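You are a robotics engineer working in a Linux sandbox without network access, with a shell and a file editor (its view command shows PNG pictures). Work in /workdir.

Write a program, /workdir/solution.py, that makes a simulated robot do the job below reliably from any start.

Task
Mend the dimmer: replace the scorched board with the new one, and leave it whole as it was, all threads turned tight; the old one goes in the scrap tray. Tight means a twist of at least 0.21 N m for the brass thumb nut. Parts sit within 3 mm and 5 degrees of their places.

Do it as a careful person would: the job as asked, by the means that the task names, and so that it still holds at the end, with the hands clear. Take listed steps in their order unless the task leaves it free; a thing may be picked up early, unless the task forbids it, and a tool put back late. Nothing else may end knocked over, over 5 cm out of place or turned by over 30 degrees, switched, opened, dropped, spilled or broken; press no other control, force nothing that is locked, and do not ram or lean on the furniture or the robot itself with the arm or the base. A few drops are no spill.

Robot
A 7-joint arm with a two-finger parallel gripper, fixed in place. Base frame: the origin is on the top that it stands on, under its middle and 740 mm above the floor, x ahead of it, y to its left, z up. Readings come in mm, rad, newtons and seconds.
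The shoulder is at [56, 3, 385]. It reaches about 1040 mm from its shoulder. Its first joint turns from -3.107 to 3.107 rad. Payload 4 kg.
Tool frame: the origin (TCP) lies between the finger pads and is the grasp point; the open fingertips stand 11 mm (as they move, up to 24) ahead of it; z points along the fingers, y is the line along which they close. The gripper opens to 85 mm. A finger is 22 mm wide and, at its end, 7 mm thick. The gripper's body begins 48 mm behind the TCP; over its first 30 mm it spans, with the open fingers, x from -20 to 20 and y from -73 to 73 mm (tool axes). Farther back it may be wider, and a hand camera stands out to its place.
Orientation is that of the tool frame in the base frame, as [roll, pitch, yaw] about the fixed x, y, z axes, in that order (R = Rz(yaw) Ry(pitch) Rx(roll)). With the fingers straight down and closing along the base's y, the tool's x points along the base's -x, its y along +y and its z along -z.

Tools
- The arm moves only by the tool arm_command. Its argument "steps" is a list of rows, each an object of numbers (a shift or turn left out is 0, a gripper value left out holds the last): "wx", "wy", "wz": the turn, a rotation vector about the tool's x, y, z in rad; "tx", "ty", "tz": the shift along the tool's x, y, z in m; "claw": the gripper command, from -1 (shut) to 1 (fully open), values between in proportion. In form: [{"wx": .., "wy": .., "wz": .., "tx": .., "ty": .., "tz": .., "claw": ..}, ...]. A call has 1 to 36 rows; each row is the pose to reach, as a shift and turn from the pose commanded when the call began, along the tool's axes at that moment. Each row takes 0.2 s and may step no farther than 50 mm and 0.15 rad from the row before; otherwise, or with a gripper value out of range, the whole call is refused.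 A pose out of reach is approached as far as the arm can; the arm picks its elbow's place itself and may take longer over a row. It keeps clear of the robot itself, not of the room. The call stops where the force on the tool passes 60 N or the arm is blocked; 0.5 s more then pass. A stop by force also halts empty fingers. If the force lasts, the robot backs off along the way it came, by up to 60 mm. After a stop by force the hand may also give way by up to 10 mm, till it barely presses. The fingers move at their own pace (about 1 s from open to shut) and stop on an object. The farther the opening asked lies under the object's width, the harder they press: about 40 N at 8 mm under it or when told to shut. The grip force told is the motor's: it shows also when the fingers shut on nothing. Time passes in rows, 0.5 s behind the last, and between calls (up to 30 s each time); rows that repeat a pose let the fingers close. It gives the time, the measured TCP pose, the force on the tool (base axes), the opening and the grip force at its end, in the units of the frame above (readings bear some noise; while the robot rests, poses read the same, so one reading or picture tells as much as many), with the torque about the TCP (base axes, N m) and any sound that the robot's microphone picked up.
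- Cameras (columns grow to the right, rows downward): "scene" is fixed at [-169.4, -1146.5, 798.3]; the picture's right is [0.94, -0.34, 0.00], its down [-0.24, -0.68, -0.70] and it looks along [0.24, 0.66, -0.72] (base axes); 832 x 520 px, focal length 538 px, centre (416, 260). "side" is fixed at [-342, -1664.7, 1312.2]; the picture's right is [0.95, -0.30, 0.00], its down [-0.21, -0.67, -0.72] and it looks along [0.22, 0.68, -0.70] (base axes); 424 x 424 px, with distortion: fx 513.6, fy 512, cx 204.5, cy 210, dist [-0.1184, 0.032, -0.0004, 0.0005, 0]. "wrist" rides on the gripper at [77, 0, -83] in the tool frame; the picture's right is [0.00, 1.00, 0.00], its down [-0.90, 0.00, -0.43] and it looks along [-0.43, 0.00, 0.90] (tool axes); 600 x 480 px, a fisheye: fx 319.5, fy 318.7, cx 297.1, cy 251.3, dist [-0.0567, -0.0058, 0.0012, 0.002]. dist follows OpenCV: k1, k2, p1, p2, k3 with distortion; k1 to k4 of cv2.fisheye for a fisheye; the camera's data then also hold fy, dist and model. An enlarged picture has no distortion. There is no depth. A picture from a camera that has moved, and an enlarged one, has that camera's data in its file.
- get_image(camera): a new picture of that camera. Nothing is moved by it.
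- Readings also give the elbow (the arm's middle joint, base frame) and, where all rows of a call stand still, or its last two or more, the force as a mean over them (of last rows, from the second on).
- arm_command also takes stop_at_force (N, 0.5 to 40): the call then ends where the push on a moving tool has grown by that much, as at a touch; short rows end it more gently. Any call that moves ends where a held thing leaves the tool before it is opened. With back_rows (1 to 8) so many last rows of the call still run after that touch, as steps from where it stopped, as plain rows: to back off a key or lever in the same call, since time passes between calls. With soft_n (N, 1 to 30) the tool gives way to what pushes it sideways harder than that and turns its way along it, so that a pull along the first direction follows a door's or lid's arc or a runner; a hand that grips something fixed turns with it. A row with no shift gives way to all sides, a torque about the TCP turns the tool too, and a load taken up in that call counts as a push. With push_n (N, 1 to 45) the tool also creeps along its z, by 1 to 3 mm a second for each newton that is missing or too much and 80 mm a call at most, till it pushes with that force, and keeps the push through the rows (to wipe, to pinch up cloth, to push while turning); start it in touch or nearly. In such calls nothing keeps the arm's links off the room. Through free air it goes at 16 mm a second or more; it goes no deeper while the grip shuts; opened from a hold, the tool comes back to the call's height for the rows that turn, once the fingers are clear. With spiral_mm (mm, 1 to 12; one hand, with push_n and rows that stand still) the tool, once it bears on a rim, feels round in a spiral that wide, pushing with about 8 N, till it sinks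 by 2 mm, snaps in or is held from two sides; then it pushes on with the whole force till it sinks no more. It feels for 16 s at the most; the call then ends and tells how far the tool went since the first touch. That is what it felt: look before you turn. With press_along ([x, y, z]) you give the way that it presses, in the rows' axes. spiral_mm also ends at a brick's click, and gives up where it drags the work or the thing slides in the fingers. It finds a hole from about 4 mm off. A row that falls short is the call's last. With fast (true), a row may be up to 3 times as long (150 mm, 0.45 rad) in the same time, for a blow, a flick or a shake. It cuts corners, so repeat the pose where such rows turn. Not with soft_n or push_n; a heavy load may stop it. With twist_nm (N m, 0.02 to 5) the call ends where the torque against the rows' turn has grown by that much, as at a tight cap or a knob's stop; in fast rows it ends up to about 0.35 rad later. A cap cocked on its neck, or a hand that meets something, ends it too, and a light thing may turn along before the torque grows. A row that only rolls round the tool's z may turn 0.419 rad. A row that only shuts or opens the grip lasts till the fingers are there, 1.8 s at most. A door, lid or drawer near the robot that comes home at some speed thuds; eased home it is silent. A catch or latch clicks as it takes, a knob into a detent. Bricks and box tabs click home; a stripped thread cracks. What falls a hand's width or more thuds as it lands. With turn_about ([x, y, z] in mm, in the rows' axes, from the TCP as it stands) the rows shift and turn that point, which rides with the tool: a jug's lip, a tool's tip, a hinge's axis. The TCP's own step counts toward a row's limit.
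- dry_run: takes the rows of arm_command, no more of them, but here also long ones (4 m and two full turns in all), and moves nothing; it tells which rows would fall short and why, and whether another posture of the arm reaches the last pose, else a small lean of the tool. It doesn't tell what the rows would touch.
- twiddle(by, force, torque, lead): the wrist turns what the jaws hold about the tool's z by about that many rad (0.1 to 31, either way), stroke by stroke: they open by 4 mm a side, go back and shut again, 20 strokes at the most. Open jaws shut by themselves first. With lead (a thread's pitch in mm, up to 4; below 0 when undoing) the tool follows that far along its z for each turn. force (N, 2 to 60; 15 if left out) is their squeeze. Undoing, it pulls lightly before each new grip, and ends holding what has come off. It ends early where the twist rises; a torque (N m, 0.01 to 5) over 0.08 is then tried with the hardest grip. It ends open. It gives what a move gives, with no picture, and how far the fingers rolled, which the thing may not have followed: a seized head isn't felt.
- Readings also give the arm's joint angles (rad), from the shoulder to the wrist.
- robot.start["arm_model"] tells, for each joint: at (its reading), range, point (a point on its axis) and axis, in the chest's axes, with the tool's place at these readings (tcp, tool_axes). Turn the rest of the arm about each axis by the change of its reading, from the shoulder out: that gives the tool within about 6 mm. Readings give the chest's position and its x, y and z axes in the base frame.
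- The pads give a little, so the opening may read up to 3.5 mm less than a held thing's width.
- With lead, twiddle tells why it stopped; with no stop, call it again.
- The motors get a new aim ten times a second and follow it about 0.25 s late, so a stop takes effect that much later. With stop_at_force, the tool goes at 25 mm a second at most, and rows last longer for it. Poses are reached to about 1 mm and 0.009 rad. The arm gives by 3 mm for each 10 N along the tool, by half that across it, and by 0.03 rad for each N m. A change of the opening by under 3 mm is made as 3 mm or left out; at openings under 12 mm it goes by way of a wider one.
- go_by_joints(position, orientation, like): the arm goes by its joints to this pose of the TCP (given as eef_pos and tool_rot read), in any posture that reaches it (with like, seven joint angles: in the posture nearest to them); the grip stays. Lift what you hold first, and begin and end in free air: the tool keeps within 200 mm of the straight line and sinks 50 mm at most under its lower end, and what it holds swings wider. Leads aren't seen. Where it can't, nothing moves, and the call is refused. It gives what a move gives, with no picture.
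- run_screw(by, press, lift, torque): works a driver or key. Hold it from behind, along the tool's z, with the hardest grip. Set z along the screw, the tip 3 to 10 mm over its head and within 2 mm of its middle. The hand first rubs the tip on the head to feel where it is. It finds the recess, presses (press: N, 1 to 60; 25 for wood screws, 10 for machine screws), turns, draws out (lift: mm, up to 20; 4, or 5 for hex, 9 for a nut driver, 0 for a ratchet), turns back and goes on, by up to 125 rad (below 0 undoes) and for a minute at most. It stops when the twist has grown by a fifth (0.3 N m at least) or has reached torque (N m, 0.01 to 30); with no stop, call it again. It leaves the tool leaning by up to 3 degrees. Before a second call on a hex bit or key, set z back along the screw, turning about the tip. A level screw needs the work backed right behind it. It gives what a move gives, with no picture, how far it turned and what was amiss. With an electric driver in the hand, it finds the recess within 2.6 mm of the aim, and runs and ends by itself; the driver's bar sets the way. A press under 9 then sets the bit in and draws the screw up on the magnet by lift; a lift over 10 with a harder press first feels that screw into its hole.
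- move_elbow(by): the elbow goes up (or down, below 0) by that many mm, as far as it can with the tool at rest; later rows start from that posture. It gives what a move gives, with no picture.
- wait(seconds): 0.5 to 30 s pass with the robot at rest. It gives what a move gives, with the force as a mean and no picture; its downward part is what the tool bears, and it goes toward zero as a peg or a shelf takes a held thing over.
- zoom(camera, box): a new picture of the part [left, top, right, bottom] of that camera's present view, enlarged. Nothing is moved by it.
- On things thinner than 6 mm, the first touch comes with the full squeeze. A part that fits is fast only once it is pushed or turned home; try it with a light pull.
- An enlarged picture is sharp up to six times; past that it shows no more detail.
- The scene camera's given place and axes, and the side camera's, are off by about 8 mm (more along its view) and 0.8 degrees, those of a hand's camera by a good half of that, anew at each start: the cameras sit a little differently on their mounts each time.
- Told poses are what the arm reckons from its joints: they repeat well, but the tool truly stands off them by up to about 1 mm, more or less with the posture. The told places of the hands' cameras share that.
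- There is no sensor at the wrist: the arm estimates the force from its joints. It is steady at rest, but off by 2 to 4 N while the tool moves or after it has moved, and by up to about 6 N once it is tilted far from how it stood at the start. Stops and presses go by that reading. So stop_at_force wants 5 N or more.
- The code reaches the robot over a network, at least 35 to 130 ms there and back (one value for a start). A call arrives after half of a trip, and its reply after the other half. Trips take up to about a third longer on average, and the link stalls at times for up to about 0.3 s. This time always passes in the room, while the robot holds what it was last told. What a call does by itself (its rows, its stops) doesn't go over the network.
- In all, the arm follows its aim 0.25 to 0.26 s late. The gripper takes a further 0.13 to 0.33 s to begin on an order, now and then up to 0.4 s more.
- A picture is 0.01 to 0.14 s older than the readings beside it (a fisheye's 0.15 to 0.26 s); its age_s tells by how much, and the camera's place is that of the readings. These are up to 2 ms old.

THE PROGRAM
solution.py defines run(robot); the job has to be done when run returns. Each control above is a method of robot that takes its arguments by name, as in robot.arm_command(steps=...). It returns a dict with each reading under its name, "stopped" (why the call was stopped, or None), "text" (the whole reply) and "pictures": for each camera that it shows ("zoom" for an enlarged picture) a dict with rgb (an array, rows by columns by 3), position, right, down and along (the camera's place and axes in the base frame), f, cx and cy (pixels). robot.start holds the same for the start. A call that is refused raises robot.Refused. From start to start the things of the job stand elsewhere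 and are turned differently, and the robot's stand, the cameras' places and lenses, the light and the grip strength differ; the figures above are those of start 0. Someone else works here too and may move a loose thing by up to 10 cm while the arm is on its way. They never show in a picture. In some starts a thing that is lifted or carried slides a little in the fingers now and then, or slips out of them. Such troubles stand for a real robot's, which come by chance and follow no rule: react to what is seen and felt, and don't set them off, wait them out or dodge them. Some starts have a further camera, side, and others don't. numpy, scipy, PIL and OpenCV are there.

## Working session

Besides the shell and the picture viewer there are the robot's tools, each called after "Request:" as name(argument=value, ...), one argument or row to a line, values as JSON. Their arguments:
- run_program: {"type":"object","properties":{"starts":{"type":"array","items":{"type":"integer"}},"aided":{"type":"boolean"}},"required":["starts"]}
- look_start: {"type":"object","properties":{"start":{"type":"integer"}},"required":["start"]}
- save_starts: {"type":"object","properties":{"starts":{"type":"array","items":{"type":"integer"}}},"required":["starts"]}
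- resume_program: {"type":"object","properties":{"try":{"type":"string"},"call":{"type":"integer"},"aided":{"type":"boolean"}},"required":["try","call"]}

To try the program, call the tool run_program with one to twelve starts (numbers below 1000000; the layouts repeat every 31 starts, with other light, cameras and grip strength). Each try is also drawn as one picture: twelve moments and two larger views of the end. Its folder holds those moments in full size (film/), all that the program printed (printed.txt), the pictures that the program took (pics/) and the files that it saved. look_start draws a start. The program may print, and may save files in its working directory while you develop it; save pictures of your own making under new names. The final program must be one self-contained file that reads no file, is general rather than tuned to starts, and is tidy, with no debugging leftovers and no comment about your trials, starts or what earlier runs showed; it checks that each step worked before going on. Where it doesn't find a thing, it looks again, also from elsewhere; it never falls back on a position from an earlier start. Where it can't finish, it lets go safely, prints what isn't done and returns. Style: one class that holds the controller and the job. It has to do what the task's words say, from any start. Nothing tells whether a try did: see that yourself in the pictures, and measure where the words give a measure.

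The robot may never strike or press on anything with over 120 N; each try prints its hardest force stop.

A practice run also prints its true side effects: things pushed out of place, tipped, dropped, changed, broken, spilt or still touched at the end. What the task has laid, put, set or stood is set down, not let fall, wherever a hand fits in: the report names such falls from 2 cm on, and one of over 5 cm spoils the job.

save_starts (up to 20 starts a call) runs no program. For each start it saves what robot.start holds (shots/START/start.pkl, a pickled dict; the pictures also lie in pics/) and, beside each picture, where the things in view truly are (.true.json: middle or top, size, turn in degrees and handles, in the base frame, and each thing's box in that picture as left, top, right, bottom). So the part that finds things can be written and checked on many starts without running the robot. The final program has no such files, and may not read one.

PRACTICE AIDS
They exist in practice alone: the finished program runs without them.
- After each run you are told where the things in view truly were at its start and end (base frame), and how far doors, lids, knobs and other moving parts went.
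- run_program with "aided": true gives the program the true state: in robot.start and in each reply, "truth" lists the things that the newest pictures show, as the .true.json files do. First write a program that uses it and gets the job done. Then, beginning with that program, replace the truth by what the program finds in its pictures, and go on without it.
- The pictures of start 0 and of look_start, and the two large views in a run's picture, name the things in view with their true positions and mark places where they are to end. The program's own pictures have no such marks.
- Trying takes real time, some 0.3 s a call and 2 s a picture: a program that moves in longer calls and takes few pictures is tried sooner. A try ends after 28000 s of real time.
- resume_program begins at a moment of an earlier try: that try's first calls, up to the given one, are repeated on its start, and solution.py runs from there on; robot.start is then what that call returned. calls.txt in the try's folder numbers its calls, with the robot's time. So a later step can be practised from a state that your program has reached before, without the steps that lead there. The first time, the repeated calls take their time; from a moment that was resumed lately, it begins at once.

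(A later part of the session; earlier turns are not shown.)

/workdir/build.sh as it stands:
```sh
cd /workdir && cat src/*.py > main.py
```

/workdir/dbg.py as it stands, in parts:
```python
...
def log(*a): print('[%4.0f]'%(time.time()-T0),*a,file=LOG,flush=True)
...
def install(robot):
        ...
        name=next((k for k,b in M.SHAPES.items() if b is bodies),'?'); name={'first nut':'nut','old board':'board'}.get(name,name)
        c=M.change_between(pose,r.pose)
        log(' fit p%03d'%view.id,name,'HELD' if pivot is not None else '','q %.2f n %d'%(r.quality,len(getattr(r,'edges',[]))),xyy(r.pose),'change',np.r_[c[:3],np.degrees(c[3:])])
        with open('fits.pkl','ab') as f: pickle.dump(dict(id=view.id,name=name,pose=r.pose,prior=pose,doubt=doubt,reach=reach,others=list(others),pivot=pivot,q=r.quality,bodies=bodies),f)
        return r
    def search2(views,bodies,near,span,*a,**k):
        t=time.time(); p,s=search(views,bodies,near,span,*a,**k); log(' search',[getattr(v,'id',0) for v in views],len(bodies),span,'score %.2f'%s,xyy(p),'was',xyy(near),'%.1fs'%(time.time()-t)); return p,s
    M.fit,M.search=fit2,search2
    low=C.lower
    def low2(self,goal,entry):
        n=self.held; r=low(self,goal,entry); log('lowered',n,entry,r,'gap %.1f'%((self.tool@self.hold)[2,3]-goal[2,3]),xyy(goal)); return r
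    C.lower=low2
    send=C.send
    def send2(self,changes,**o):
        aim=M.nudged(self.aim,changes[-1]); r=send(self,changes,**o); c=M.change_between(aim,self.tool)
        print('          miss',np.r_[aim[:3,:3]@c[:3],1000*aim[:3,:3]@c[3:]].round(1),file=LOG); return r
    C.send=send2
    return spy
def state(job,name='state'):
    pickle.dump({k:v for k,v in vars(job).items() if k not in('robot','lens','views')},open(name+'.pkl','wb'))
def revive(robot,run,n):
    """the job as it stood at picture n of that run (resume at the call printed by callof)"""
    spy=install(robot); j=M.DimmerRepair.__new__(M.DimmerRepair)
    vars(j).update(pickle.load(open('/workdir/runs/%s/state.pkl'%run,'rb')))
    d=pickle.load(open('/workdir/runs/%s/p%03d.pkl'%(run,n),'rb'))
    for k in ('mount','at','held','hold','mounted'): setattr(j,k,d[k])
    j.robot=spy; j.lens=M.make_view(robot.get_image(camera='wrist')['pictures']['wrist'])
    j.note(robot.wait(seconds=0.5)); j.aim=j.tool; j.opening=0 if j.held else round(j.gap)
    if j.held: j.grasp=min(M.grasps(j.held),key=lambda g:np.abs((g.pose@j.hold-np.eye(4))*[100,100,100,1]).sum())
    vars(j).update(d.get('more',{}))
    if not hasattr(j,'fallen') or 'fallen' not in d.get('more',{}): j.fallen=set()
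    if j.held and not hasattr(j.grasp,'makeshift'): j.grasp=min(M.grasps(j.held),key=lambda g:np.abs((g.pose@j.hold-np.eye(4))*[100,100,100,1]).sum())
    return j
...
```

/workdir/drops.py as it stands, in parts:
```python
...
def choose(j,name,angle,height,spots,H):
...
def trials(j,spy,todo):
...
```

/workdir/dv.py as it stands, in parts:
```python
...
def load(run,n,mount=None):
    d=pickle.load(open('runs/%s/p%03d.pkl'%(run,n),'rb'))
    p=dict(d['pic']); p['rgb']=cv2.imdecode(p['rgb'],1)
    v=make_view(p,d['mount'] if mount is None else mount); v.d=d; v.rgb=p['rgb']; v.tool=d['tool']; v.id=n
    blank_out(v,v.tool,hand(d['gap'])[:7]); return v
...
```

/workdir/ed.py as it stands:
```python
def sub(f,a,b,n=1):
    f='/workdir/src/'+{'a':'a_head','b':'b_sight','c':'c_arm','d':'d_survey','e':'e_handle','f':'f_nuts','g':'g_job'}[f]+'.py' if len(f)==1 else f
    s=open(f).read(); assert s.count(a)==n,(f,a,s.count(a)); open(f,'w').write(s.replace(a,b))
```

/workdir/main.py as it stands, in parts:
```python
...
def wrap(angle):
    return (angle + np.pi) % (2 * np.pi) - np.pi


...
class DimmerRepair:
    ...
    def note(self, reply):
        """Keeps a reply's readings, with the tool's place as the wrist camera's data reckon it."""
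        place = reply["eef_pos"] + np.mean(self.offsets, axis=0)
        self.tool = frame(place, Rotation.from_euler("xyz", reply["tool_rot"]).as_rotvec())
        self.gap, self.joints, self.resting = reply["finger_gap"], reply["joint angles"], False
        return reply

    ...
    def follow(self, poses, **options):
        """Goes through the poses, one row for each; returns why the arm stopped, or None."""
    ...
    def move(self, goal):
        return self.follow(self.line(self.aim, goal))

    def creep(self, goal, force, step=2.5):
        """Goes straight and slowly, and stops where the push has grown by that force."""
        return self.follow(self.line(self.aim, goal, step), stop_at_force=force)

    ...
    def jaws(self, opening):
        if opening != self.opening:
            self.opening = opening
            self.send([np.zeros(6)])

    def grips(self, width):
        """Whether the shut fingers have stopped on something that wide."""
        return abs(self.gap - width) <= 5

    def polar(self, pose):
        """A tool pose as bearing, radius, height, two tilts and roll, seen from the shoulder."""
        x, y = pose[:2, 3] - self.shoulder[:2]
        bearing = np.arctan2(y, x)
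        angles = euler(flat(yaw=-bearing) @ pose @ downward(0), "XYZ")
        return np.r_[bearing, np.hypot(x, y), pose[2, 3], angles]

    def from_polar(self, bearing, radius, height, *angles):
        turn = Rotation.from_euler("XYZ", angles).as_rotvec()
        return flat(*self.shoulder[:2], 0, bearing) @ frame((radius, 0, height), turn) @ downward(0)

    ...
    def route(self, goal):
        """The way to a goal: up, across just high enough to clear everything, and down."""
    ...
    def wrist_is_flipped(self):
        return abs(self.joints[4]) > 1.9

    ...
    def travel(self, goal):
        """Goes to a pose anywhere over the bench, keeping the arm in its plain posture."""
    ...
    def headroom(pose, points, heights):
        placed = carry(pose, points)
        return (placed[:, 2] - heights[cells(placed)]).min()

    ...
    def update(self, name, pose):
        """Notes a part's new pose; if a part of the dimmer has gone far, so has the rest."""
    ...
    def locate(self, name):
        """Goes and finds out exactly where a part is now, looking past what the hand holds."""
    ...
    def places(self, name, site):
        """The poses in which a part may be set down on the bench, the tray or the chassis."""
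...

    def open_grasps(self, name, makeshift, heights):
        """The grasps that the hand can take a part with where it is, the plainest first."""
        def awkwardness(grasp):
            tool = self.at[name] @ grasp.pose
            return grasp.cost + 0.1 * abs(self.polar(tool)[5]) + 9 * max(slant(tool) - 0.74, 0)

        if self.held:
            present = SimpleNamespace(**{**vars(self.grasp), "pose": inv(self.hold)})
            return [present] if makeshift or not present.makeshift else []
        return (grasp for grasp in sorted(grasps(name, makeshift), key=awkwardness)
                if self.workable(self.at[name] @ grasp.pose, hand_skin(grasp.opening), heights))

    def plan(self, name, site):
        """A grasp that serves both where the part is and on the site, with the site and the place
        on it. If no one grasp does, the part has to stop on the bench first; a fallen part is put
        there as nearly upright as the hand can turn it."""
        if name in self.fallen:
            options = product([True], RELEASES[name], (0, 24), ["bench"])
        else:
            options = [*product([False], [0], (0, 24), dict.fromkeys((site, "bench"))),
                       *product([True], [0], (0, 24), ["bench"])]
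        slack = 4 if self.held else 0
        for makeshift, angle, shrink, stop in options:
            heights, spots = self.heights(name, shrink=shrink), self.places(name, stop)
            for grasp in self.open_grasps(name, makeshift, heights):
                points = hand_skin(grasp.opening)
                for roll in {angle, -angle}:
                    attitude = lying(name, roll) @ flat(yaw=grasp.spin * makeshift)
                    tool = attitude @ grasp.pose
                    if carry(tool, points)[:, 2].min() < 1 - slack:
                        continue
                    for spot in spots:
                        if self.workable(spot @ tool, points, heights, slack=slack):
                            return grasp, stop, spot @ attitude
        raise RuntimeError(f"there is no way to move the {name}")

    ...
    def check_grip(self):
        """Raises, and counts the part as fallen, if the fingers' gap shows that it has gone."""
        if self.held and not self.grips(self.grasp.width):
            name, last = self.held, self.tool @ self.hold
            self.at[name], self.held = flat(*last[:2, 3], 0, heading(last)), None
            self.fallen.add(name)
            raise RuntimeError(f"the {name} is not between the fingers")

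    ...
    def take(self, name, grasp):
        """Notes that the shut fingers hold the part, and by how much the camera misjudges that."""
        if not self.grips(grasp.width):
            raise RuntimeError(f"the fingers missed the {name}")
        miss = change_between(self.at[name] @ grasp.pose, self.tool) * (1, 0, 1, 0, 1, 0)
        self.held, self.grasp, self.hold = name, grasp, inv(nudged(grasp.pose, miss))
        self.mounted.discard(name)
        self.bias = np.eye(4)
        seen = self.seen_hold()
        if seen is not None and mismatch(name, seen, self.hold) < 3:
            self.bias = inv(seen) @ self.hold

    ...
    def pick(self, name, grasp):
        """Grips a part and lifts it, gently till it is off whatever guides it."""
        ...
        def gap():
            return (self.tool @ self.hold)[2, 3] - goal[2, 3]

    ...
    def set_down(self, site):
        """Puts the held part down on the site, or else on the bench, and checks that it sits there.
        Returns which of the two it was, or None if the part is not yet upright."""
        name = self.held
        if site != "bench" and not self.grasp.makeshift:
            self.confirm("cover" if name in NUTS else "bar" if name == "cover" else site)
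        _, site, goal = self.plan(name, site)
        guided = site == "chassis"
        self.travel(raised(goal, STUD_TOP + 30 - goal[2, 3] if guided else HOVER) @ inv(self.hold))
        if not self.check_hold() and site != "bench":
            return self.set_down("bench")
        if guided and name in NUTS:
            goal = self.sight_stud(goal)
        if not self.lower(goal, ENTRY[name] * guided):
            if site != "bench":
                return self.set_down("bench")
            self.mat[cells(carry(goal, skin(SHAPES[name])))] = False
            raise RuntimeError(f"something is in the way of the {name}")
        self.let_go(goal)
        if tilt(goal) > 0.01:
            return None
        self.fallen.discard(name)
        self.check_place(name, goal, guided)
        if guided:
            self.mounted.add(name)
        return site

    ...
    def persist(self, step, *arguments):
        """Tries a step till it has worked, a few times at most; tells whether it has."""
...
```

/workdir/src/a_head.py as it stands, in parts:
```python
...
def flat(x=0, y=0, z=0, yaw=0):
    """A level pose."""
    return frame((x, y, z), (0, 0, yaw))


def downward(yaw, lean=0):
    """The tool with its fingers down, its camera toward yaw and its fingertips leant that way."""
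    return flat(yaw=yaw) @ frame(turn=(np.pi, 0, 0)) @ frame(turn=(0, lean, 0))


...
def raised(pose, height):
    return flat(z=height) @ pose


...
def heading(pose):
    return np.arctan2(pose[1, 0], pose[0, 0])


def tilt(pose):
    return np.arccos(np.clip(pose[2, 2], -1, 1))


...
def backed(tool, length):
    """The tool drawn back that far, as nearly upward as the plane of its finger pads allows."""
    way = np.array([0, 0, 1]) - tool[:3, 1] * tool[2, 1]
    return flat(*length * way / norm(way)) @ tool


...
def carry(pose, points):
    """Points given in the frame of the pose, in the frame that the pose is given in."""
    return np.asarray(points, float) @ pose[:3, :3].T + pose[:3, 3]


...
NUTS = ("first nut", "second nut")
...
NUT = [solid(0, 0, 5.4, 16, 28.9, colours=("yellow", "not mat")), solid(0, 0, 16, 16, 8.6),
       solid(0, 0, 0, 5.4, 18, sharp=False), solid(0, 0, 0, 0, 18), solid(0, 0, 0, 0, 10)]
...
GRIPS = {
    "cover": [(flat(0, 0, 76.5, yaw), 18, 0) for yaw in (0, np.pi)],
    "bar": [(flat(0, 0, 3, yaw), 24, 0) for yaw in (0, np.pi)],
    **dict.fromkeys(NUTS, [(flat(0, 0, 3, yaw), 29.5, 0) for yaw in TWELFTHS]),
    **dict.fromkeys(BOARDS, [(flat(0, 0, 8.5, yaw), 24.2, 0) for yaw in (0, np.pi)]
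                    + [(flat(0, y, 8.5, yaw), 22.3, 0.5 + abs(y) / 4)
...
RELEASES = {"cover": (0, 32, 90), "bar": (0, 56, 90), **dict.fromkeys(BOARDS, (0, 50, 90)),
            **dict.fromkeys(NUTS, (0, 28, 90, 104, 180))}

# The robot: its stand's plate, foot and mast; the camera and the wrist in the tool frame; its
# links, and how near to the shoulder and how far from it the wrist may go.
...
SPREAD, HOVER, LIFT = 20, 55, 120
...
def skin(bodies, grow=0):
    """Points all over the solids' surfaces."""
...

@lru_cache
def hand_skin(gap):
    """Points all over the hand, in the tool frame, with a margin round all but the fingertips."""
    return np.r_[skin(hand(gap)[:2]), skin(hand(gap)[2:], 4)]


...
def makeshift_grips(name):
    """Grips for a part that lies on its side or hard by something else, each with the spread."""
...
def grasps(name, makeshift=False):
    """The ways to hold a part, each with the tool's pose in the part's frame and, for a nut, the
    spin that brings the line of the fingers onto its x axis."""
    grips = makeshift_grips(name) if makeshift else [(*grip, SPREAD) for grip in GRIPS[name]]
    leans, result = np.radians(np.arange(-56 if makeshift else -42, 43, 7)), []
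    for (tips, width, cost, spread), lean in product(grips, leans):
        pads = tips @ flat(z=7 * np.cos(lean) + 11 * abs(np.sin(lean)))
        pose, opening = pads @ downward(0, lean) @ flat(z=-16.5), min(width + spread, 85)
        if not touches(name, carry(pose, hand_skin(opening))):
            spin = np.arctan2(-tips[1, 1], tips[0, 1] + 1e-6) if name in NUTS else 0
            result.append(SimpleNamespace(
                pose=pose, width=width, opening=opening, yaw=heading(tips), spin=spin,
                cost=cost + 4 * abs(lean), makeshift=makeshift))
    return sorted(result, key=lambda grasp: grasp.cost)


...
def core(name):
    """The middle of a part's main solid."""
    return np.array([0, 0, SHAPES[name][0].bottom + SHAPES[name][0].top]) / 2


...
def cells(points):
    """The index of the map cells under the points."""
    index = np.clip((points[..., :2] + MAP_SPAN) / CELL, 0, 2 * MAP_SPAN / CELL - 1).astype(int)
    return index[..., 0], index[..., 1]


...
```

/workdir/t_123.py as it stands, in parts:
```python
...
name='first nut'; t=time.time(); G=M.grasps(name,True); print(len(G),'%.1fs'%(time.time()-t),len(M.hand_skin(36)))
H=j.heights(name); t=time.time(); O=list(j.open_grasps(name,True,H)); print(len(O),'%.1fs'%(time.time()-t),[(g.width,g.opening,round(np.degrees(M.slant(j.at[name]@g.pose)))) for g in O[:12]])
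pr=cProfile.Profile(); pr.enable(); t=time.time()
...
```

```bash
cd /workdir && python - <<'E'
import glob
rest=''.join(open(f).read() for f in sorted(glob.glob('src/*.py'))[1:]); old=open('old047.py').read()
assert old.endswith(rest); open('src/a_head.py','w').write(old[:-len(rest)])
from ed import sub
sub('a','''# The robot: its stand's plate''','''# The kinds of grasp, from the first choice to the last resort.
PLAIN, MAKESHIFT, PINCH = range(3)

# The robot: its stand's plate''')
sub('a','''@lru_cache
def grasps(name, makeshift=False):
''','''def gripping(tips, lean):
    """The tool's pose with its fingertips at that frame, leant by that angle."""
    pads = tips @ flat(z=7 * np.cos(lean) + 11 * abs(np.sin(lean)))
    return pads @ downward(0, lean) @ flat(z=-16.5)


@lru_cache
def grasps(name, kind=PLAIN):
''')
sub('a','''    grips = makeshift_grips(name) if makeshift else [(*grip, SPREAD) for grip in GRIPS[name]]
    leans, result = np.radians(np.arange(-56 if makeshift else -42, 43, 7)), []
''','''    grips = [(*grip, SPREAD) for grip in GRIPS[name]] if kind == PLAIN else makeshift_grips(name)
    leans, result = np.radians(np.arange(-42 if kind == PLAIN else -56, 43, 7)), []
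''')
sub('a','''        pads = tips @ flat(z=7 * np.cos(lean) + 11 * abs(np.sin(lean)))
        pose, opening = pads @ downward(0, lean) @ flat(z=-16.5), min(width + spread, 85)
''','''        pose, opening = gripping(tips, lean), min(width + spread, 85)
''')
sub('a','''                pose=pose, width=width, opening=opening, yaw=heading(tips), spin=spin,
                cost=cost + 4 * abs(lean), makeshift=makeshift))
    return sorted(result, key=lambda grasp: grasp.cost)
''','''                pose=pose, width=width, play=5, opening=opening, yaw=heading(tips), spin=spin,
                cost=cost + 4 * abs(lean), kind=kind))
    return sorted(result, key=lambda grasp: grasp.cost)


def pinches(name, pose):
    """Grasps from above, askew or off its middle, for a nut that has come to rest against
    something. It may turn to suit the fingers, so there is much play in their gap."""
    place = *carry(pose, core(name))[:2], carry(pose, skin(NUT))[:, 2].min() + 2.5
    yaws, leans = np.radians(np.arange(0, 360, 10)), np.radians(np.arange(-42, 43, 14))
    return [SimpleNamespace(pose=inv(pose) @ gripping(flat(*place, yaw) @ flat(shift), lean),
                            width=23, play=12, opening=39, spin=0,
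                            cost=abs(shift) / 3 + 4 * abs(lean), kind=PINCH)
            for yaw, shift, lean in product(yaws, (0, -5, 5, -10, 10), leans)]
''')
sub('c','''    def grips(self, width):
        """Whether the shut fingers have stopped on something that wide."""
        return abs(self.gap - width) <= 5
''','''    def grips(self, width, play=5):
        """Whether the shut fingers have stopped on something about that wide."""
        return abs(self.gap - width) <= play
''')
sub('e','def open_grasps(self, name, makeshift, heights):\n        """The grasps that the hand','def open_grasps(self, name, kind, heights):\n        """The grasps that the hand')
sub('e','''            return [present] if makeshift or not present.makeshift else []
        return (grasp for grasp in sorted(grasps(name, makeshift), key=awkwardness)
''','''            return [present] if present.kind <= kind else []
        choices = pinches(name, self.at[name]) if kind == PINCH else grasps(name, kind)
        return (grasp for grasp in sorted(choices, key=awkwardness)
''')
sub('e','''        there as nearly upright as the hand can turn it."""
        if name in self.fallen:
            options = product([True], RELEASES[name], (0, 24), ["bench"])
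        else:
            options = [*product([False], [0], (0, 24), dict.fromkeys((site, "bench"))),
                       *product([True], [0], (0, 24), ["bench"])]
        slack = 4 if self.held else 0
        for makeshift, angle, shrink, stop in options:
            heights, spots = self.heights(name, shrink=shrink), self.places(name, stop)
            for grasp in self.open_grasps(name, makeshift, heights):
''','''        there as nearly upright as the hand can turn it, a pinched one just as it lay."""
        if name in self.fallen:
            options = [*product([MAKESHIFT], RELEASES[name], (0, 24), ["bench"])]
        else:
            options = [*product([PLAIN], [0], (0, 24), dict.fromkeys((site, "bench"))),
                       *product([MAKESHIFT], [0], (0, 24), ["bench"])]
        if name in NUTS:
            options += product([PINCH], [np.degrees(tilt(self.at[name]))], (0, 24), ["bench"])
        slack = 4 if self.held else 0
        for kind, angle, shrink, stop in options:
            heights, spots = self.heights(name, shrink=shrink), self.places(name, stop)
            for grasp in self.open_grasps(name, kind, heights):
''')
sub('e','flat(yaw=grasp.spin * makeshift)','flat(yaw=grasp.spin * (kind == MAKESHIFT))')
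sub('e','not self.grips(self.grasp.width):','not self.grips(self.grasp.width, self.grasp.play):')
sub('e','if not self.grips(grasp.width):','if not self.grips(grasp.width, grasp.play):')
sub('e','if site != "bench" and not self.grasp.makeshift:','if site != "bench" and self.grasp.kind == PLAIN:')
E
sh build.sh; awk 'length>100' main.py; grep -n "makeshift" main.py; sed -i "s/hasattr(j.grasp,'makeshift')/hasattr(j.grasp,'kind')/" dbg.py
sed -i 's/O=list(j.open_grasps(name,True,H))/O=list(j.open_grasps(name,2,H))/' t_123.py
export OMP_NUM_THREADS=1; (timeout 500 python t_123.py 2>&1 | cut -c1-220 | grep -v '^$' | head -4 > /tmp/r0.txt &  timeout 560 python t_roll.py main 60 > /tmp/r1.txt 2>&1; wait); cat /tmp/r0.txt /tmp/r1.txt
```

```text
314:def makeshift_grips(name):
333:    grips = [(*grip, SPREAD) for grip in GRIPS[name]] if kind == PLAIN else makeshift_grips(name)
840 0.2s 3712
8 1.0s [(23, 39, 0), (23, 39, 14), (23, 39, 0), (23, 39, 14), (23, 39, 0), (23, 39, 0), (23, 39, 0), (23, 39, 14)]
23 39 90.00000132354513 [254.87164441 212.14230092  14.3029202 ] 6.7s
         3335843 function calls (3322365 primitive calls) in 6.654 seconds
(0, 'NONE') 2; (0, 'w23->0') 1; (0, 'w30->0') 5; (90, 'NONE') 4; (90, 'w23->90') 27; (90, 'w30->0') 3; (90, 'w30->104') 1; (90, 'w30->28') 2; (180, 'w23->180') 10; (180, 'w30->104') 5; 
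fails Counter({(90, 'mapped'): 3, (90, 'chassis'): 1, (0, 'stand'): 1, (0, 'mapped'): 1}) 
all Counter({'chassis': 29, 'mapped': 20, 'tray': 6, 'stand': 2, 'new board': 2, 'second nut': 1}) 
time [5.1 6.1 7.2]
```

```bash
cd /workdir && tail -2 runs/047_start123/calls.txt; cat > solution.py <<'E'
import sys; sys.path.insert(0,'/workdir')
import dbg, main as M
def run(robot):
    j=dbg.revive(robot,'047_start123',64)
    try: print(j.persist(j.take_off,'first nut'))
    finally: dbg.state(j)
E
```

```text
253 919.9 s arm_command
254 922.2 s arm_command
```

Request:
resume_program(
  try="047_start123",
  call=254,
  aided=true,
)

```text
start 123: the program ran to its end; ended at 1305 s after 146 calls; force stops 0; side effects: none; picture: runs/048_start123/film.png
truly, at the start (base frame, mm): dimmer chassis middle [452.0, 8.0, 57.0], turned 11.0 degrees; new board middle [243.0, 21.0, 24.0], turned 66.0 degrees; vented cover middle [452.0, 8.0, 72.0], turned 11.0 degrees; brass thumb nut middle [360.0, -11.0, 103.0], turned 11.0 degrees; brass thumb nut middle [544.0, 26.0, 103.0], turned 11.0 degrees; scrap top [720.0, 42.0, 4.0], turned -20.0 degrees
truly, at the end (base frame, mm): dimmer chassis middle [452.0, 8.0, 57.0], turned 11.0 degrees; new board middle [243.0, 21.0, 24.0], turned 66.0 degrees; vented cover middle [452.0, 8.0, 72.0], turned 11.0 degrees; brass thumb nut middle [260.0, 227.0, 8.0], turned -76.0 degrees; brass thumb nut middle [544.0, 26.0, 103.0], turned 11.0 degrees; scrap top [720.0, 42.0, 4.0], turned -20.0 degrees; parts bin middle [35.0, 356.0, 63.0], turned 3.0 degrees; leaflet middle [598.0, 317.0, 133.0], turned 4.0 degrees
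Trouble: the arm was stopped on its way (out of reach).
True
```

```bash
cd /workdir && grep -v -E "fit p.* nut  q 0\.[0-6]|miss" runs/048_start123/log.txt | awk '!/fit p/ || p!=$0{print}' | grep -n -E "pick|set_down|lowered|!!|locate|rearr|gap (1|2|3[0-5])[0-9.]* " | cut -c1-200 | head -70
```

```text
2:[ 352] locate first nut
4:[ 354] !! locate raised the arm was stopped on its way (out of reach)
5:[ 354] !! take_off raised the arm was stopped on its way (out of reach)
9:[ 355] locate first nut
37:[ 431] pick first nut
47:[ 446]   #34 arm_com 1  t 1025.6 [459.3, 86.4, 27.8] F [1.1, -0.2, -2.1] gap 16.0 37.6 q [ 0.06  0.93 -0.22  1.98  0.66  0.29  0.92] 
50:[ 449] set_down bench
51:[ 459]   #37 arm_com 20  t 1032.2 [335.1, 162.2, 240.3] F [0.9, -0.7, -2.2] gap 16.0 37.7 q [ 0.17  0.32 -0.45  2.14  0.22  0.72  0.27] 
52:[ 464]   #38 arm_com 13  t 1035.4 [262.6, 205.9, 81.5] F [1.9, 0.5, -1.4] gap 16.0 37.8 q [ 0.76  0.71 -0.04  2.38  0.36  0.06 -0.71] 
55:[ 471]   #41 arm_com 10 {'stop_at_force': 9} t 1039.2 [265.2, 207.4, 33.2] F [2.2, 0.9, -0.4] gap 16.0 38.1 q [ 0.79  0.87  0.02  2.35  0.36 -0.06 -0.7 ] 
56:[ 472]   #42 arm_com 1  t 1039.9 [265.2, 207.4, 33.5] F [2.2, 0.9, -0.5] gap 16.0 37.6 q [ 0.79  0.87  0.02  2.35  0.36 -0.06 -0.7 ] 
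57:[ 473]   #43 arm_com 1  t 1040.7 [265.1, 207.3, 33.3] F [2.1, -0.2, -1.9] gap 16.0 37.8 q [ 0.79  0.87  0.01  2.34  0.36 -0.05 -0.7 ] 
58:[ 474]   #44 arm_com 1  t 1041.4 [266.0, 206.6, 33.3] F [0.6, 0.0, -1.7] gap 16.0 37.8 q [ 0.79  0.87  0.01  2.34  0.35 -0.05 -0.71] 
59:[ 476]   #45 arm_com 1  t 1042.2 [265.5, 206.7, 33.3] F [2.1, 1.9, -1.1] gap 16.0 37.7 q [ 0.79  0.87  0.02  2.35  0.36 -0.07 -0.7 ] 
60:[ 478]   #46 arm_com 8 {'stop_at_force': 5} t 1044.0 [265.4, 206.3, 27.7] F [1.7, 1.7, -0.2] gap 16.0 38.0 q [ 0.79  0.89  0.03  2.35  0.36 -0.08 -0.7 ] ["stopped in row 6: the force on the tool ch
61:[ 478] lowered first nut 0 True gap -1.8 [254.84 212.17  14.52  50.  ]
64:[ 480] locate first nut
100:[ 557] pick first nut
113:[ 577]   #81 arm_com 1  t 1141.2 [266.3, 203.9, 30.9] F [1.3, -0.7, -1.5] gap 29.6 37.8 q [ 0.77  0.88 -0.01  2.37 -0.11 -0.11 -1.81] 
116:[ 579] set_down bench
117:[ 584]   #84 arm_com 20  t 1147.5 [395.6, 118.0, 162.3] F [-1.5, -0.4, -0.4] gap 28.9 37.7 q [-0.67  0.93 -0.89  2.    0.23  0.68  0.01] 
118:[ 588]   #85 arm_com 20  t 1152.0 [637.7, -41.0, 141.2] F [-2.0, 0.1, 1.7] gap 28.9 37.8 q [-0.85  1.69 -1.42  0.86  0.47  1.46  1.73] 
119:[ 589]   #86 arm_com 3  t 1153.2 [637.4, -41.1, 76.2] F [-1.1, -0.2, 0.7] gap 28.9 37.7 q [-0.82  1.79 -1.41  0.78  0.52  1.46  1.82] 
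122:[ 594]   #89 arm_com 11 {'stop_at_force': 9} t 1157.2 [638.1, -42.3, 26.2] F [-0.5, 0.3, 1.1] gap 28.9 38.1 q [-0.79  1.84 -1.36  0.72  0.55  1.44  1.88] 
123:[ 595]   #90 arm_com 1  t 1157.9 [638.3, -42.7, 26.5] F [-0.5, 0.1, 1.1] gap 28.9 37.9 q [-0.79  1.83 -1.36  0.72  0.55  1.44  1.88] 
124:[ 596]   #91 arm_com 1  t 1158.7 [638.2, -42.7, 26.5] F [-0.5, 0.2, 1.2] gap 28.9 38.2 q [-0.79  1.84 -1.36  0.72  0.55  1.44  1.88] 
125:[ 596]   #92 arm_com 1  t 1159.4 [638.5, -43.3, 26.1] F [0.4, -0.6, 1.0] gap 28.9 37.9 q [-0.8   1.83 -1.36  0.73  0.55  1.43  1.88] 
126:[ 598]   #93 arm_com 9 {'stop_at_force': 5} t 1161.4 [638.4, -43.5, 22.2] F [-1.1, 1.4, 0.9] gap 28.9 37.6 q [-0.79  1.84 -1.36  0.71  0.55  1.44  1.89] ["stopped in row 7: the force on the tool c
127:[ 598] lowered first nut 0 True gap 0.2 [639.   -32.02   4.12 180.  ]
130:[ 599] locate first nut
197:[ 757] pick first nut
206:[ 775]   #127 arm_com 1  t 1279.2 [638.3, -34.8, 27.1] F [1.2, 1.5, -1.6] gap 29.6 38.6 q [-0.07  1.1  -0.02  1.33  0.02  0.71  0.26] 
209:[ 778] set_down bench
210:[ 782]   #130 arm_com 20  t 1285.4 [503.3, 58.1, 238.3] F [0.4, 0.5, -1.1] gap 28.9 37.6 q [ 0.11  0.52 -0.02  1.76  0.02  0.87  0.01] 
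211:[ 787]   #131 arm_com 20  t 1290.0 [268.1, 218.6, 236.4] F [2.2, -0.5, -2.2] gap 28.9 37.7 q [ 0.74  0.26 -0.09  2.21  0.04  0.68 -0.84] 
212:[ 790]   #132 arm_com 9  t 1292.4 [258.9, 224.3, 80.0] F [1.6, 0.7, -0.3] gap 28.9 37.8 q [ 0.84  0.71 -0.    2.35  0.1   0.08 -0.94] 
215:[ 795]   #135 arm_com 11 {'stop_at_force': 9} t 1296.5 [259.2, 225.4, 29.0] F [0.9, -1.6, -1.3] gap 28.9 37.6 q [ 0.86  0.88  0.02  2.33  0.09 -0.07 -0.93] 
216:[ 795]   #136 arm_com 1  t 1297.2 [259.1, 225.3, 29.1] F [0.1, -0.5, -1.0] gap 28.9 38.0 q [ 0.86  0.88  0.02  2.33  0.09 -0.07 -0.93] 
217:[ 796]   #137 arm_com 1  t 1298.0 [259.3, 225.3, 30.1] F [1.6, 0.2, -1.1] gap 28.9 37.6 q [ 0.84  0.88  0.01  2.33  0.09 -0.07 -0.93] 
218:[ 797]   #138 arm_com 1  t 1298.8 [259.4, 225.4, 30.7] F [0.9, -1.1, -0.8] gap 28.9 38.0 q [ 0.84  0.88  0.01  2.33  0.09 -0.06 -0.93] 
219:[ 797]   #139 arm_com 1  t 1299.5 [259.5, 225.3, 30.4] F [1.2, 0.0, -0.7] gap 28.9 38.0 q [ 0.85  0.88  0.01  2.34  0.09 -0.08 -0.93] 
220:[ 799]   #140 arm_com 8 {'stop_at_force': 5} t 1301.5 [260.0, 226.1, 26.6] F [1.1, 0.1, -1.7] gap 28.9 37.3 q [ 0.85  0.89  0.01  2.33  0.09 -0.09 -0.93] ["stopped in row 7: the force on the tool 
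221:[ 799] lowered first nut 0 True gap -0.3 [261. 225.   0. -90.]
```

View /workdir/runs/048_start123/film.png

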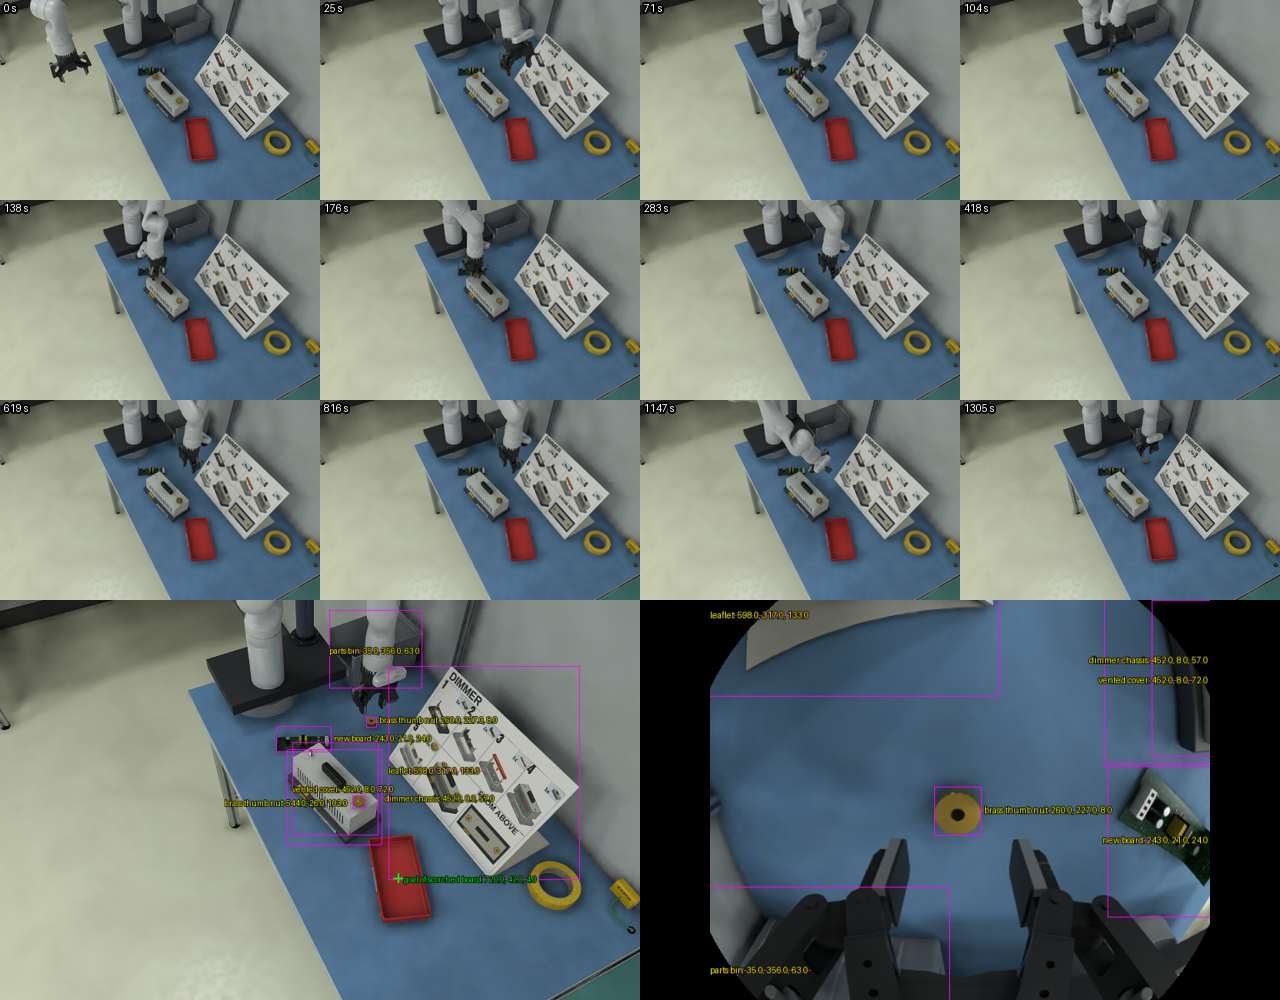

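```bash
cd /workdir; cat drops.py
```

```text
import sys; sys.path.insert(0,'/workdir')
import dbg, main as M, numpy as np, json
from contextlib import suppress
from itertools import product
def choose(j,name,angle,height,spots,H):
    p=j.at[name]; out=[]
    for g,s in product(M.grasps(name,True),(1,-1)):
        pts=M.hand_skin(g.opening)
        if not j.workable(p@g.pose,pts,H): continue
        att=M.raised(M.lying(name,s*angle)@M.flat(yaw=g.spin),height)
        extra=max(0,3-M.carry(att@g.pose,M.hand_skin(min(g.width+35,85)))[:,2].min()); att=M.raised(att,extra)
        t=180-np.degrees(M.tilt(att@g.pose))
        if t<72: out.append((extra+0.2*t,g,att))
    for _,g,att in sorted(out,key=lambda x:x[0]):
        pts=M.hand_skin(g.opening)
        for sp in spots:
            T=sp@att@g.pose
            if M.distance(T,j.reachable(T))<.1 and M.distance(M.raised(T,60),j.reachable(M.raised(T,60)))<.1 and abs(j.polar(T)[5])<1.6 and j.headroom(T,pts,H)>1: return g,att,[sp]
    raise ValueError('no way')
def drop(j,spy,name,angle,height=3,where=None):
    """lets the part go turned by angle (deg), height above the bench, at where=(x,y,yaw) in the chassis frame"""
    dbg.log('DROP',name,angle,height,where)
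    j.locate(name)
    H=j.heights(name); p=j.at[name]
    if where is not None: spots=[j.at['chassis']@M.flat(*where[:2],0,np.radians(where[2]+k)) for k in (0,180)]
    else:
        j.fallen.add(name); spots=j.free_spots(name)[:300]; j.fallen.discard(name)
    g,att,ok=choose(j,name,angle,height,spots,H)
    j.pick(name,g); tool=ok[0]@att@M.inv(j.hold)
    j.travel(M.raised(tool,40)); j.move(tool)
    j.jaws(min(j.grasp.width+35,85)); j.note(spy.wait(seconds=1))
    with suppress(RuntimeError): j.check_grip()
    j.move(M.backed(j.aim,50)); j.back_off()
def report(j,spy,name):
    key={'cover':'cover','bar':'bar','new board':'new board','old board':'scorched'}.get(name,'nut')
    T=[t for t in (spy.truth or []) if key in t['name']]
    T.sort(key=lambda t:np.hypot(*(np.array(t['centre'][:2])-j.at[name][:2,3])))
    c=M.carry(j.at[name],(0,0,M.size(name)[2]/2))
    dbg.log('FOUND',name,c,'yaw %.0f tilt %.0f'%(np.degrees(M.heading(j.at[name])),np.degrees(M.tilt(j.at[name]))),'| truth',T and (T[0]['centre'],T[0]['yaw'],T[0]['tilt']))
def trials(j,spy,todo):
    lf=M.DimmerRepair.locate_fallen
    def lf2(self,name):
        dbg.log('locate_fallen',name)
        try: lf(self,name)
        finally: report(self,spy,name)
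    M.DimmerRepair.locate_fallen=lf2
    for t in todo:
        try:
            if not j.persist(drop,j,spy,*t): print('drop failed',t); dbg.state(j); return
        except ValueError as e: print(t,e); continue
        ok=j.persist(j.transfer,t[0],'bench'); print(t,ok,spy.n); report(j,spy,t[0]); dbg.state(j)
        if not ok and j.held: return
```

```bash
cd /workdir && cat >> drops.py <<'E'
def against(j,spy,name,angle,target,theta):
    """practice set-up: stands the nut near the target's long side and nudges it against it"""
    dbg.log('AGAINST',name,angle,target,theta); j.locate(name); H=j.heights(name); half={'chassis':58,'tray':55}[target]
    spots=[j.at[target]@M.flat(x,s*half,0,-s*np.pi/2+np.radians(th))@M.flat(-D) for D in (70,90,115) for x in (0,-40,40,-70,70) for s in (1,-1) for th in (theta,-theta)]
    spots=[s for s in spots if all(H[M.cells(M.carry(s,(x,y,0)))]<1 and j.bench[M.cells(M.carry(s,(x-30,y,0)))] for x in (-50,-25,0,25) for y in (-25,0,25))]
    g,att,ok=choose(j,name,angle,0.5,spots,H)
    j.pick(name,g); tool=ok[0]@att@M.inv(j.hold)
    j.travel(M.raised(tool,40)); j.move(M.raised(tool,8)); j.creep(M.raised(tool,-3),5,1.25)
    j.jaws(j.grasp.opening); j.move(M.backed(j.aim,50)); j.held=None; j.at[name]=ok[0]@att; j.fallen.add(name)
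    if angle==135: j.note(spy.wait(seconds=1))
    j.jaws(0); yaw=M.heading(ok[0])+np.pi
    if abs(j.polar(M.downward(yaw)@M.flat())[5])>9: pass
    def pose(x,z):
        T=[M.flat(*M.carry(ok[0],(x,0,z)),y)@M.downward(0)@M.flat(z=-24) for y in (yaw,yaw+np.pi)]
        return T[0] if abs(j.polar(T[0])[5])<2.5 else T[1]
    j.travel(pose(-40,70)); j.move(pose(-40,9))
    D=np.abs(M.carry(M.inv(j.at[target]),ok[0][:3,3])[1])-half
    if angle==90: j.follow([pose(-25,9),pose(-5,9)])
    else:
        x=-40
        while x<D and j.headroom(pose(x+4,9),M.hand_skin(0),H)>1: x+=4
        j.creep(pose(x,9),5,5); j.move(j.aim@M.flat(5*np.sign(j.aim[:3,0]@-ok[0][:3,0])))
    j.move(M.raised(j.aim,70)); j.jaws(50); j.note(spy.wait(seconds=2))
def trials2(j,spy,todo):
    trials(j,spy,[])
    for t in todo:
        try:
            if not j.persist(against,j,spy,*t): print('set-up failed',t); dbg.state(j); return
        except ValueError as e: print(t,e); continue
        ok=j.persist(j.transfer,t[0],'bench'); print(t,ok,spy.n); dbg.state(j)
        if not ok: return
E
python - <<'E'
s=open('/workdir/dbg.py').read()
s=s.replace("    vars(j).update(d.get('more',{}))\n","    vars(j).update(d.get('more',{})); j.aim=j.tool\n")
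s=s.replace("    low=C.lower\n","""    pl=C.plan
    def plan2(self,name,site):
        r=pl(self,name,site)
        if r[0].kind: log('planned',name,'kind',r[0].kind,'cost %.1f tilt %.0f -> %.0f'%(r[0].cost,np.degrees(M.tilt(self.at[name])),np.degrees(M.tilt(r[2]))))
        return r
    C.plan=plan2
    low=C.lower
""")
open('/workdir/dbg.py','w').write(s)
E
tail -1 runs/048_start123/calls.txt; ls runs/048_start123/p*.pkl | tail -1
cat > solution.py <<'E'
import sys; sys.path.insert(0,'/workdir')
import dbg, drops, glob, main as M
def run(robot):
    j=dbg.revive(robot,'048_start123',len(glob.glob('/workdir/runs/048_start123/p*.pkl')))
    n='first nut'
    try: drops.trials2(j,j.robot,[(n,90,'chassis',45),(n,0,'chassis',0),(n,90,'tray',30),(n,90,'chassis',65),(n,0,'tray',0)])
    finally: dbg.state(j)
E
```

```text
400 1304.9 s zoom
runs/048_start123/p028.pkl
```

Request:
resume_program(
  try="048_start123",
  call=400,
  aided=true,
)

```text
start 123: the program ran to its end; ended at 1470 s after 74 calls; force stops 0; side effects: su nut0 is still touched; picture: runs/049_start123/film.png
truly, at the start (base frame, mm): dimmer chassis middle [452.0, 8.0, 57.0], turned 11.0 degrees; new board middle [243.0, 21.0, 24.0], turned 66.0 degrees; vented cover middle [452.0, 8.0, 72.0], turned 11.0 degrees; brass thumb nut middle [360.0, -11.0, 103.0], turned 11.0 degrees; brass thumb nut middle [544.0, 26.0, 103.0], turned 11.0 degrees; scrap top [720.0, 42.0, 4.0], turned -20.0 degrees
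truly, at the end (base frame, mm): dimmer chassis middle [452.0, 8.0, 57.0], turned 11.0 degrees; new board middle [243.0, 21.0, 24.0], turned 66.0 degrees; vented cover middle [452.0, 8.0, 72.0], turned 11.0 degrees; brass thumb nut middle [405.0, -102.0, 287.0], turned 56.0 degrees; brass thumb nut middle [544.0, 26.0, 103.0], turned 11.0 degrees; scrap top [720.0, 42.0, 4.0], turned -20.0 degrees; scrap tray middle [720.0, 42.0, 13.0], turned -20.0 degrees
Trouble: the first nut is not between the fingers.
Trouble: it found no way there; nothing moved.
Trouble: it found no way there; nothing moved.
Trouble: it found no way there; nothing moved.
Trouble: it found no way there; nothing moved.
Trouble: it found no way there; nothing moved.
Trouble: it found no way there; nothing moved.
Trouble: it found no way there; nothing moved.
set-up failed ('first nut', 90, 'chassis', 45)
```

```bash
cd /workdir && grep -v -E "fit p|miss" runs/049_start123/log.txt | cut -c1-260 | sed -n '1,200p' | awk '/AGAINST|pick|rearr|REFUSED|!!|planned|back_off/ || /\["/ || /gap 28/' | head -48
```

```text
[ 191] AGAINST first nut 90 chassis 45
[ 195] pick first nut
[ 208] back_off
[ 210] AGAINST first nut 90 chassis 45
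[ 304] pick first nut
[ 334] rearrange
[ 334] REFUSED go_by_joints it found no way there; nothing moved
[ 334] back_off
[ 335] AGAINST first nut 90 chassis 45
[ 336] rearrange
[ 337] REFUSED go_by_joints it found no way there; nothing moved
[ 337] back_off
[ 338] AGAINST first nut 90 chassis 45
[ 338] rearrange
[ 339] REFUSED go_by_joints it found no way there; nothing moved
[ 339] back_off
[ 340] AGAINST first nut 90 chassis 45
[ 341] rearrange
[ 341] REFUSED go_by_joints it found no way there; nothing moved
[ 341] back_off
[ 342] AGAINST first nut 90 chassis 45
[ 343] rearrange
[ 343] REFUSED go_by_joints it found no way there; nothing moved
[ 343] back_off
[ 344] AGAINST first nut 90 chassis 45
[ 345] rearrange
[ 345] REFUSED go_by_joints it found no way there; nothing moved
[ 345] back_off
[ 345] AGAINST first nut 90 chassis 45
[ 346] rearrange
[ 347] REFUSED go_by_joints it found no way there; nothing moved
[ 347] back_off
```

```bash
cd /workdir && grep -v -E "fit p|miss" runs/049_start123/log.txt | cut -c1-330 | awk '/\[ 304\] pick/{f=1} f' | sed -n '8,24p'; grep -n "rearr\|REFUSED" runs/0[34]*/log.txt | grep -c REFUSED
```

```text
[ 319]   #45 arm_com 1  t 1440.8 [416.6, 164.6, 26.7] F [-0.6, -1.0, 1.0] gap 50.3 0.2 q [-0.59  1.29 -0.77  2.19 -0.74 -0.21  2.42] 
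[ 319]   #46 arm_com 1  t 1441.5 [417.2, 165.9, 26.8] F [-0.3, -1.8, 1.8] gap 50.3 0.1 q [-0.58  1.29 -0.77  2.19 -0.74 -0.21  2.42] 
[ 320]   #47 arm_com 1  t 1442.2 [417.4, 164.6, 26.6] F [-0.7, 0.7, 1.5] gap 50.3 0.1 q [-0.59  1.29 -0.77  2.19 -0.74 -0.2   2.42] 
[ 320]   #48 arm_com 1  t 1443.6 [417.6, 165.0, 26.7] F [-0.3, 0.2, 1.7] gap 29.9 37.9 q [-0.58  1.29 -0.77  2.19 -0.74 -0.2   2.41] 
[ 326]   #51 move_el 0 {'by': 120} t 1450.0 [417.3, 164.9, 26.7] F [0.0, -0.1, 0.9] gap 29.9 37.7 q [-0.24  1.08 -0.28  2.2   1.15 -0.39  0.38] ['out of reach, approached as far as the arm can: row 1']
[ 330]   #52 arm_com 20  t 1454.7 [430.6, -25.3, 166.2] F [-0.3, -1.4, -1.1] gap 29.9 37.9 q [ 0.    0.95  0.49  1.52  2.59 -1.49 -2.39] 
[ 332]   #53 arm_com 10  t 1457.3 [436.7, -116.4, 95.4] F [0.6, -2.4, -1.5] gap 29.9 37.9 q [-0.17  1.41  0.63  0.97  2.54 -1.93 -2.96] 
[ 334]   #54 arm_com 20  t 1459.5 [435.4, -115.9, 240.5] F [-1.7, -1.5, -2.9] gap 29.9 37.8 q [-0.23  1.12  0.46  1.04  2.75 -2.05 -3.06] ['out of reach, approached as far as the arm can: row 8 (row 8: joint 6, 7 at its end (1 is at the shoulder); short by 22.0 mm and 0.0 rad)']
[ 334] rearrange
[ 334] REFUSED go_by_joints it found no way there; nothing moved
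[ 334] back_off
[ 335]   #56 arm_com 9 {'stop_at_force': 25} t 1460.7 [434.0, -115.1, 248.6] F [-0.5, -1.1, -2.9] gap 29.9 37.8 q [-0.22  1.1   0.46  1.05  2.75 -2.05 -3.06] ['out of reach, approached as far as the arm can: row 3 (row 3: joint 6, 7 at its end (1 is at the shoulder); short by 6.0 mm and 0.0 rad)']
[ 335] AGAINST first nut 90 chassis 45
[ 335] locate first nut
[ 335] locate_fallen first nut
[ 336]   #57 arm_com 20  t 1461.5 [432.2, -115.0, 257.9] F [0.5, -1.3, -1.0] gap 29.9 37.7 q [-0.22  1.08  0.47  1.06  2.75 -2.05 -3.06] ['out of reach, approached as far as the arm can: row 1 (row 1: joint 6, 7 at its end (1 is at the shoulder); short by 11.0 mm and 0.0 rad)']
[ 336] rearrange
7
```

```bash
cd /workdir && for f in runs/039*/log.txt runs/04[0-7]*/log.txt; do grep -v -E "fit p|miss" $f | grep -B1 -A1 "\] rearrange" | sed -E 's/^\[ *[0-9]+\] +//; s/F \[[^]]*\] gap//; s/out of reach, approached as far as the arm can//' | grep -v "^rearr\|^--" | cut -c1-200 | sed "s/^/$(echo $f | cut -d/ -f2 | sed s/_start/:/) /"; done | head -40
```

```text
043:99 #281 arm_com 15  t 501.6 [524.3, 81.7, 449.2]  22.0 38.9 q [ 0.04  0.4  -0.21  1.23  0.08  1.52 -0.07] 
043:99 #282 go_by_j 0 {'position': [522.8610223075299, 81.0375951269956, 449.99999999999994], 'orientation': [3.141592653589793, 0.0, 0.1732863591574556], 'like': [np.float64(0.17328635915745552), 0.396, 0, 
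043:99 #298 arm_com 10  t 534.2 [524.0, 83.7, 449.8]  42.0 0.0 q [ 0.12  0.39 -0.1   1.23  0.04  1.52 -0.04] 
043:99 #299 go_by_j 0 {'position': [522.7630051626551, 81.59557862896816, 449.9999999999999], 'orientation': [3.141592653589793, 0.0, 0.174491736027913], 'like': [np.float64(0.1744917360279129), 0.389, 0, 1.
045:112 #404 arm_com 15  t 879.5 [402.7, 321.1, 450.1]  22.1 32.0 q [ 0.24  0.51 -0.9   1.23  0.4   1.57 -0.33] 
045:112 #405 go_by_j 0 {'position': [403.03178398467355, 321.4930051779717, 449.9999999999999], 'orientation': [3.141592653589793, 2.220446049250313e-16, 0.7526867173851635], 'like': [np.float64(0.75268671738
045:118 #476 arm_com 13  t 891.9 [-210.7, -382.5, 450.0]  29.9 34.3 q [-1.53  0.55  1.2   1.28 -0.51  1.64  0.46] 
045:118 #477 go_by_j 0 {'position': [-211.81113300573384, -383.33018657134875, 450.0], 'orientation': [-3.141592653589793, 2.220446049250313e-16, -2.187466119416153], 'like': [np.float64(-2.187466119416153), 
```

```bash
cd /workdir && python - <<'E'
from ed import sub
sub('c','''        start[5] = self.joints[6] + wrap(start[5] - self.joints[6])
''','''        start[5] = self.plain_roll() + wrap(start[5] - self.plain_roll())
''')
sub('c','''    def rearrange(self):
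''','''    def plain_roll(self):
        """The last joint's angle as it is, or as it would be if the wrist were not flipped."""
        return wrap(self.joints[6] + np.pi * self.wrist_is_flipped())

    def unflip(self):
        """Turns a flipped wrist back, high up and at a roll that suits both postures."""
        roll = np.copysign(np.pi / 2, self.plain_roll())
        station = self.from_polar(self.polar(self.aim)[0], 470, 450, 0, 0, roll)
        if self.follow(self.route(station)):
            self.creep(station, 20, 10)
        self.rearrange()

    def rearrange(self):
''')
sub('c','''                self.follow(self.route(self.from_polar(self.polar(self.aim)[0], 470, 450, 0, 0, 0)))
                self.rearrange()
''','''                self.unflip()
''')
E
sh build.sh; awk 'length>100' main.py; tail -1 runs/049_start123/calls.txt
cat > solution.py <<'E'
import sys; sys.path.insert(0,'/workdir')
import dbg, drops, glob, pickle, main as M
def run(robot):
    j=dbg.revive(robot,'049_start123',len(glob.glob('/workdir/runs/049_start123/p*.pkl')))
    S=pickle.load(open('/workdir/runs/049_start123/state.pkl','rb'))
    for k in ('held','hold','grasp','bias','opening','at','fallen'): setattr(j,k,S[k])
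    n='first nut'
    try:
        print(j.persist(j.transfer,n,'bench'),j.robot.n)
    finally: dbg.state(j)
E
```

```text
467 1470.2 s arm_command
```

Request:
resume_program(
  try="049_start123",
  call=455,
  aided=true,
)

```text
start 123: the program ran to its end; ended at 1580 s after 49 calls; force stops 0; side effects: none; picture: runs/050_start123/film.png
truly, at the start (base frame, mm): dimmer chassis middle [452.0, 8.0, 57.0], turned 11.0 degrees; new board middle [243.0, 21.0, 24.0], turned 66.0 degrees; vented cover middle [452.0, 8.0, 72.0], turned 11.0 degrees; brass thumb nut middle [360.0, -11.0, 103.0], turned 11.0 degrees; brass thumb nut middle [544.0, 26.0, 103.0], turned 11.0 degrees; scrap top [720.0, 42.0, 4.0], turned -20.0 degrees
truly, at the end (base frame, mm): dimmer chassis middle [452.0, 8.0, 57.0], turned 11.0 degrees; new board middle [243.0, 21.0, 24.0], turned 66.0 degrees; vented cover middle [452.0, 8.0, 72.0], turned 11.0 degrees; brass thumb nut middle [261.0, 226.0, 8.0], turned 80.0 degrees; brass thumb nut middle [544.0, 26.0, 103.0], turned 11.0 degrees; scrap top [720.0, 42.0, 4.0], turned -20.0 degrees; parts bin middle [35.0, 356.0, 63.0], turned 3.0 degrees; leaflet middle [598.0, 317.0, 133.0], turned 4.0 degrees
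Trouble: the first nut is not between the fingers.
True 47
```

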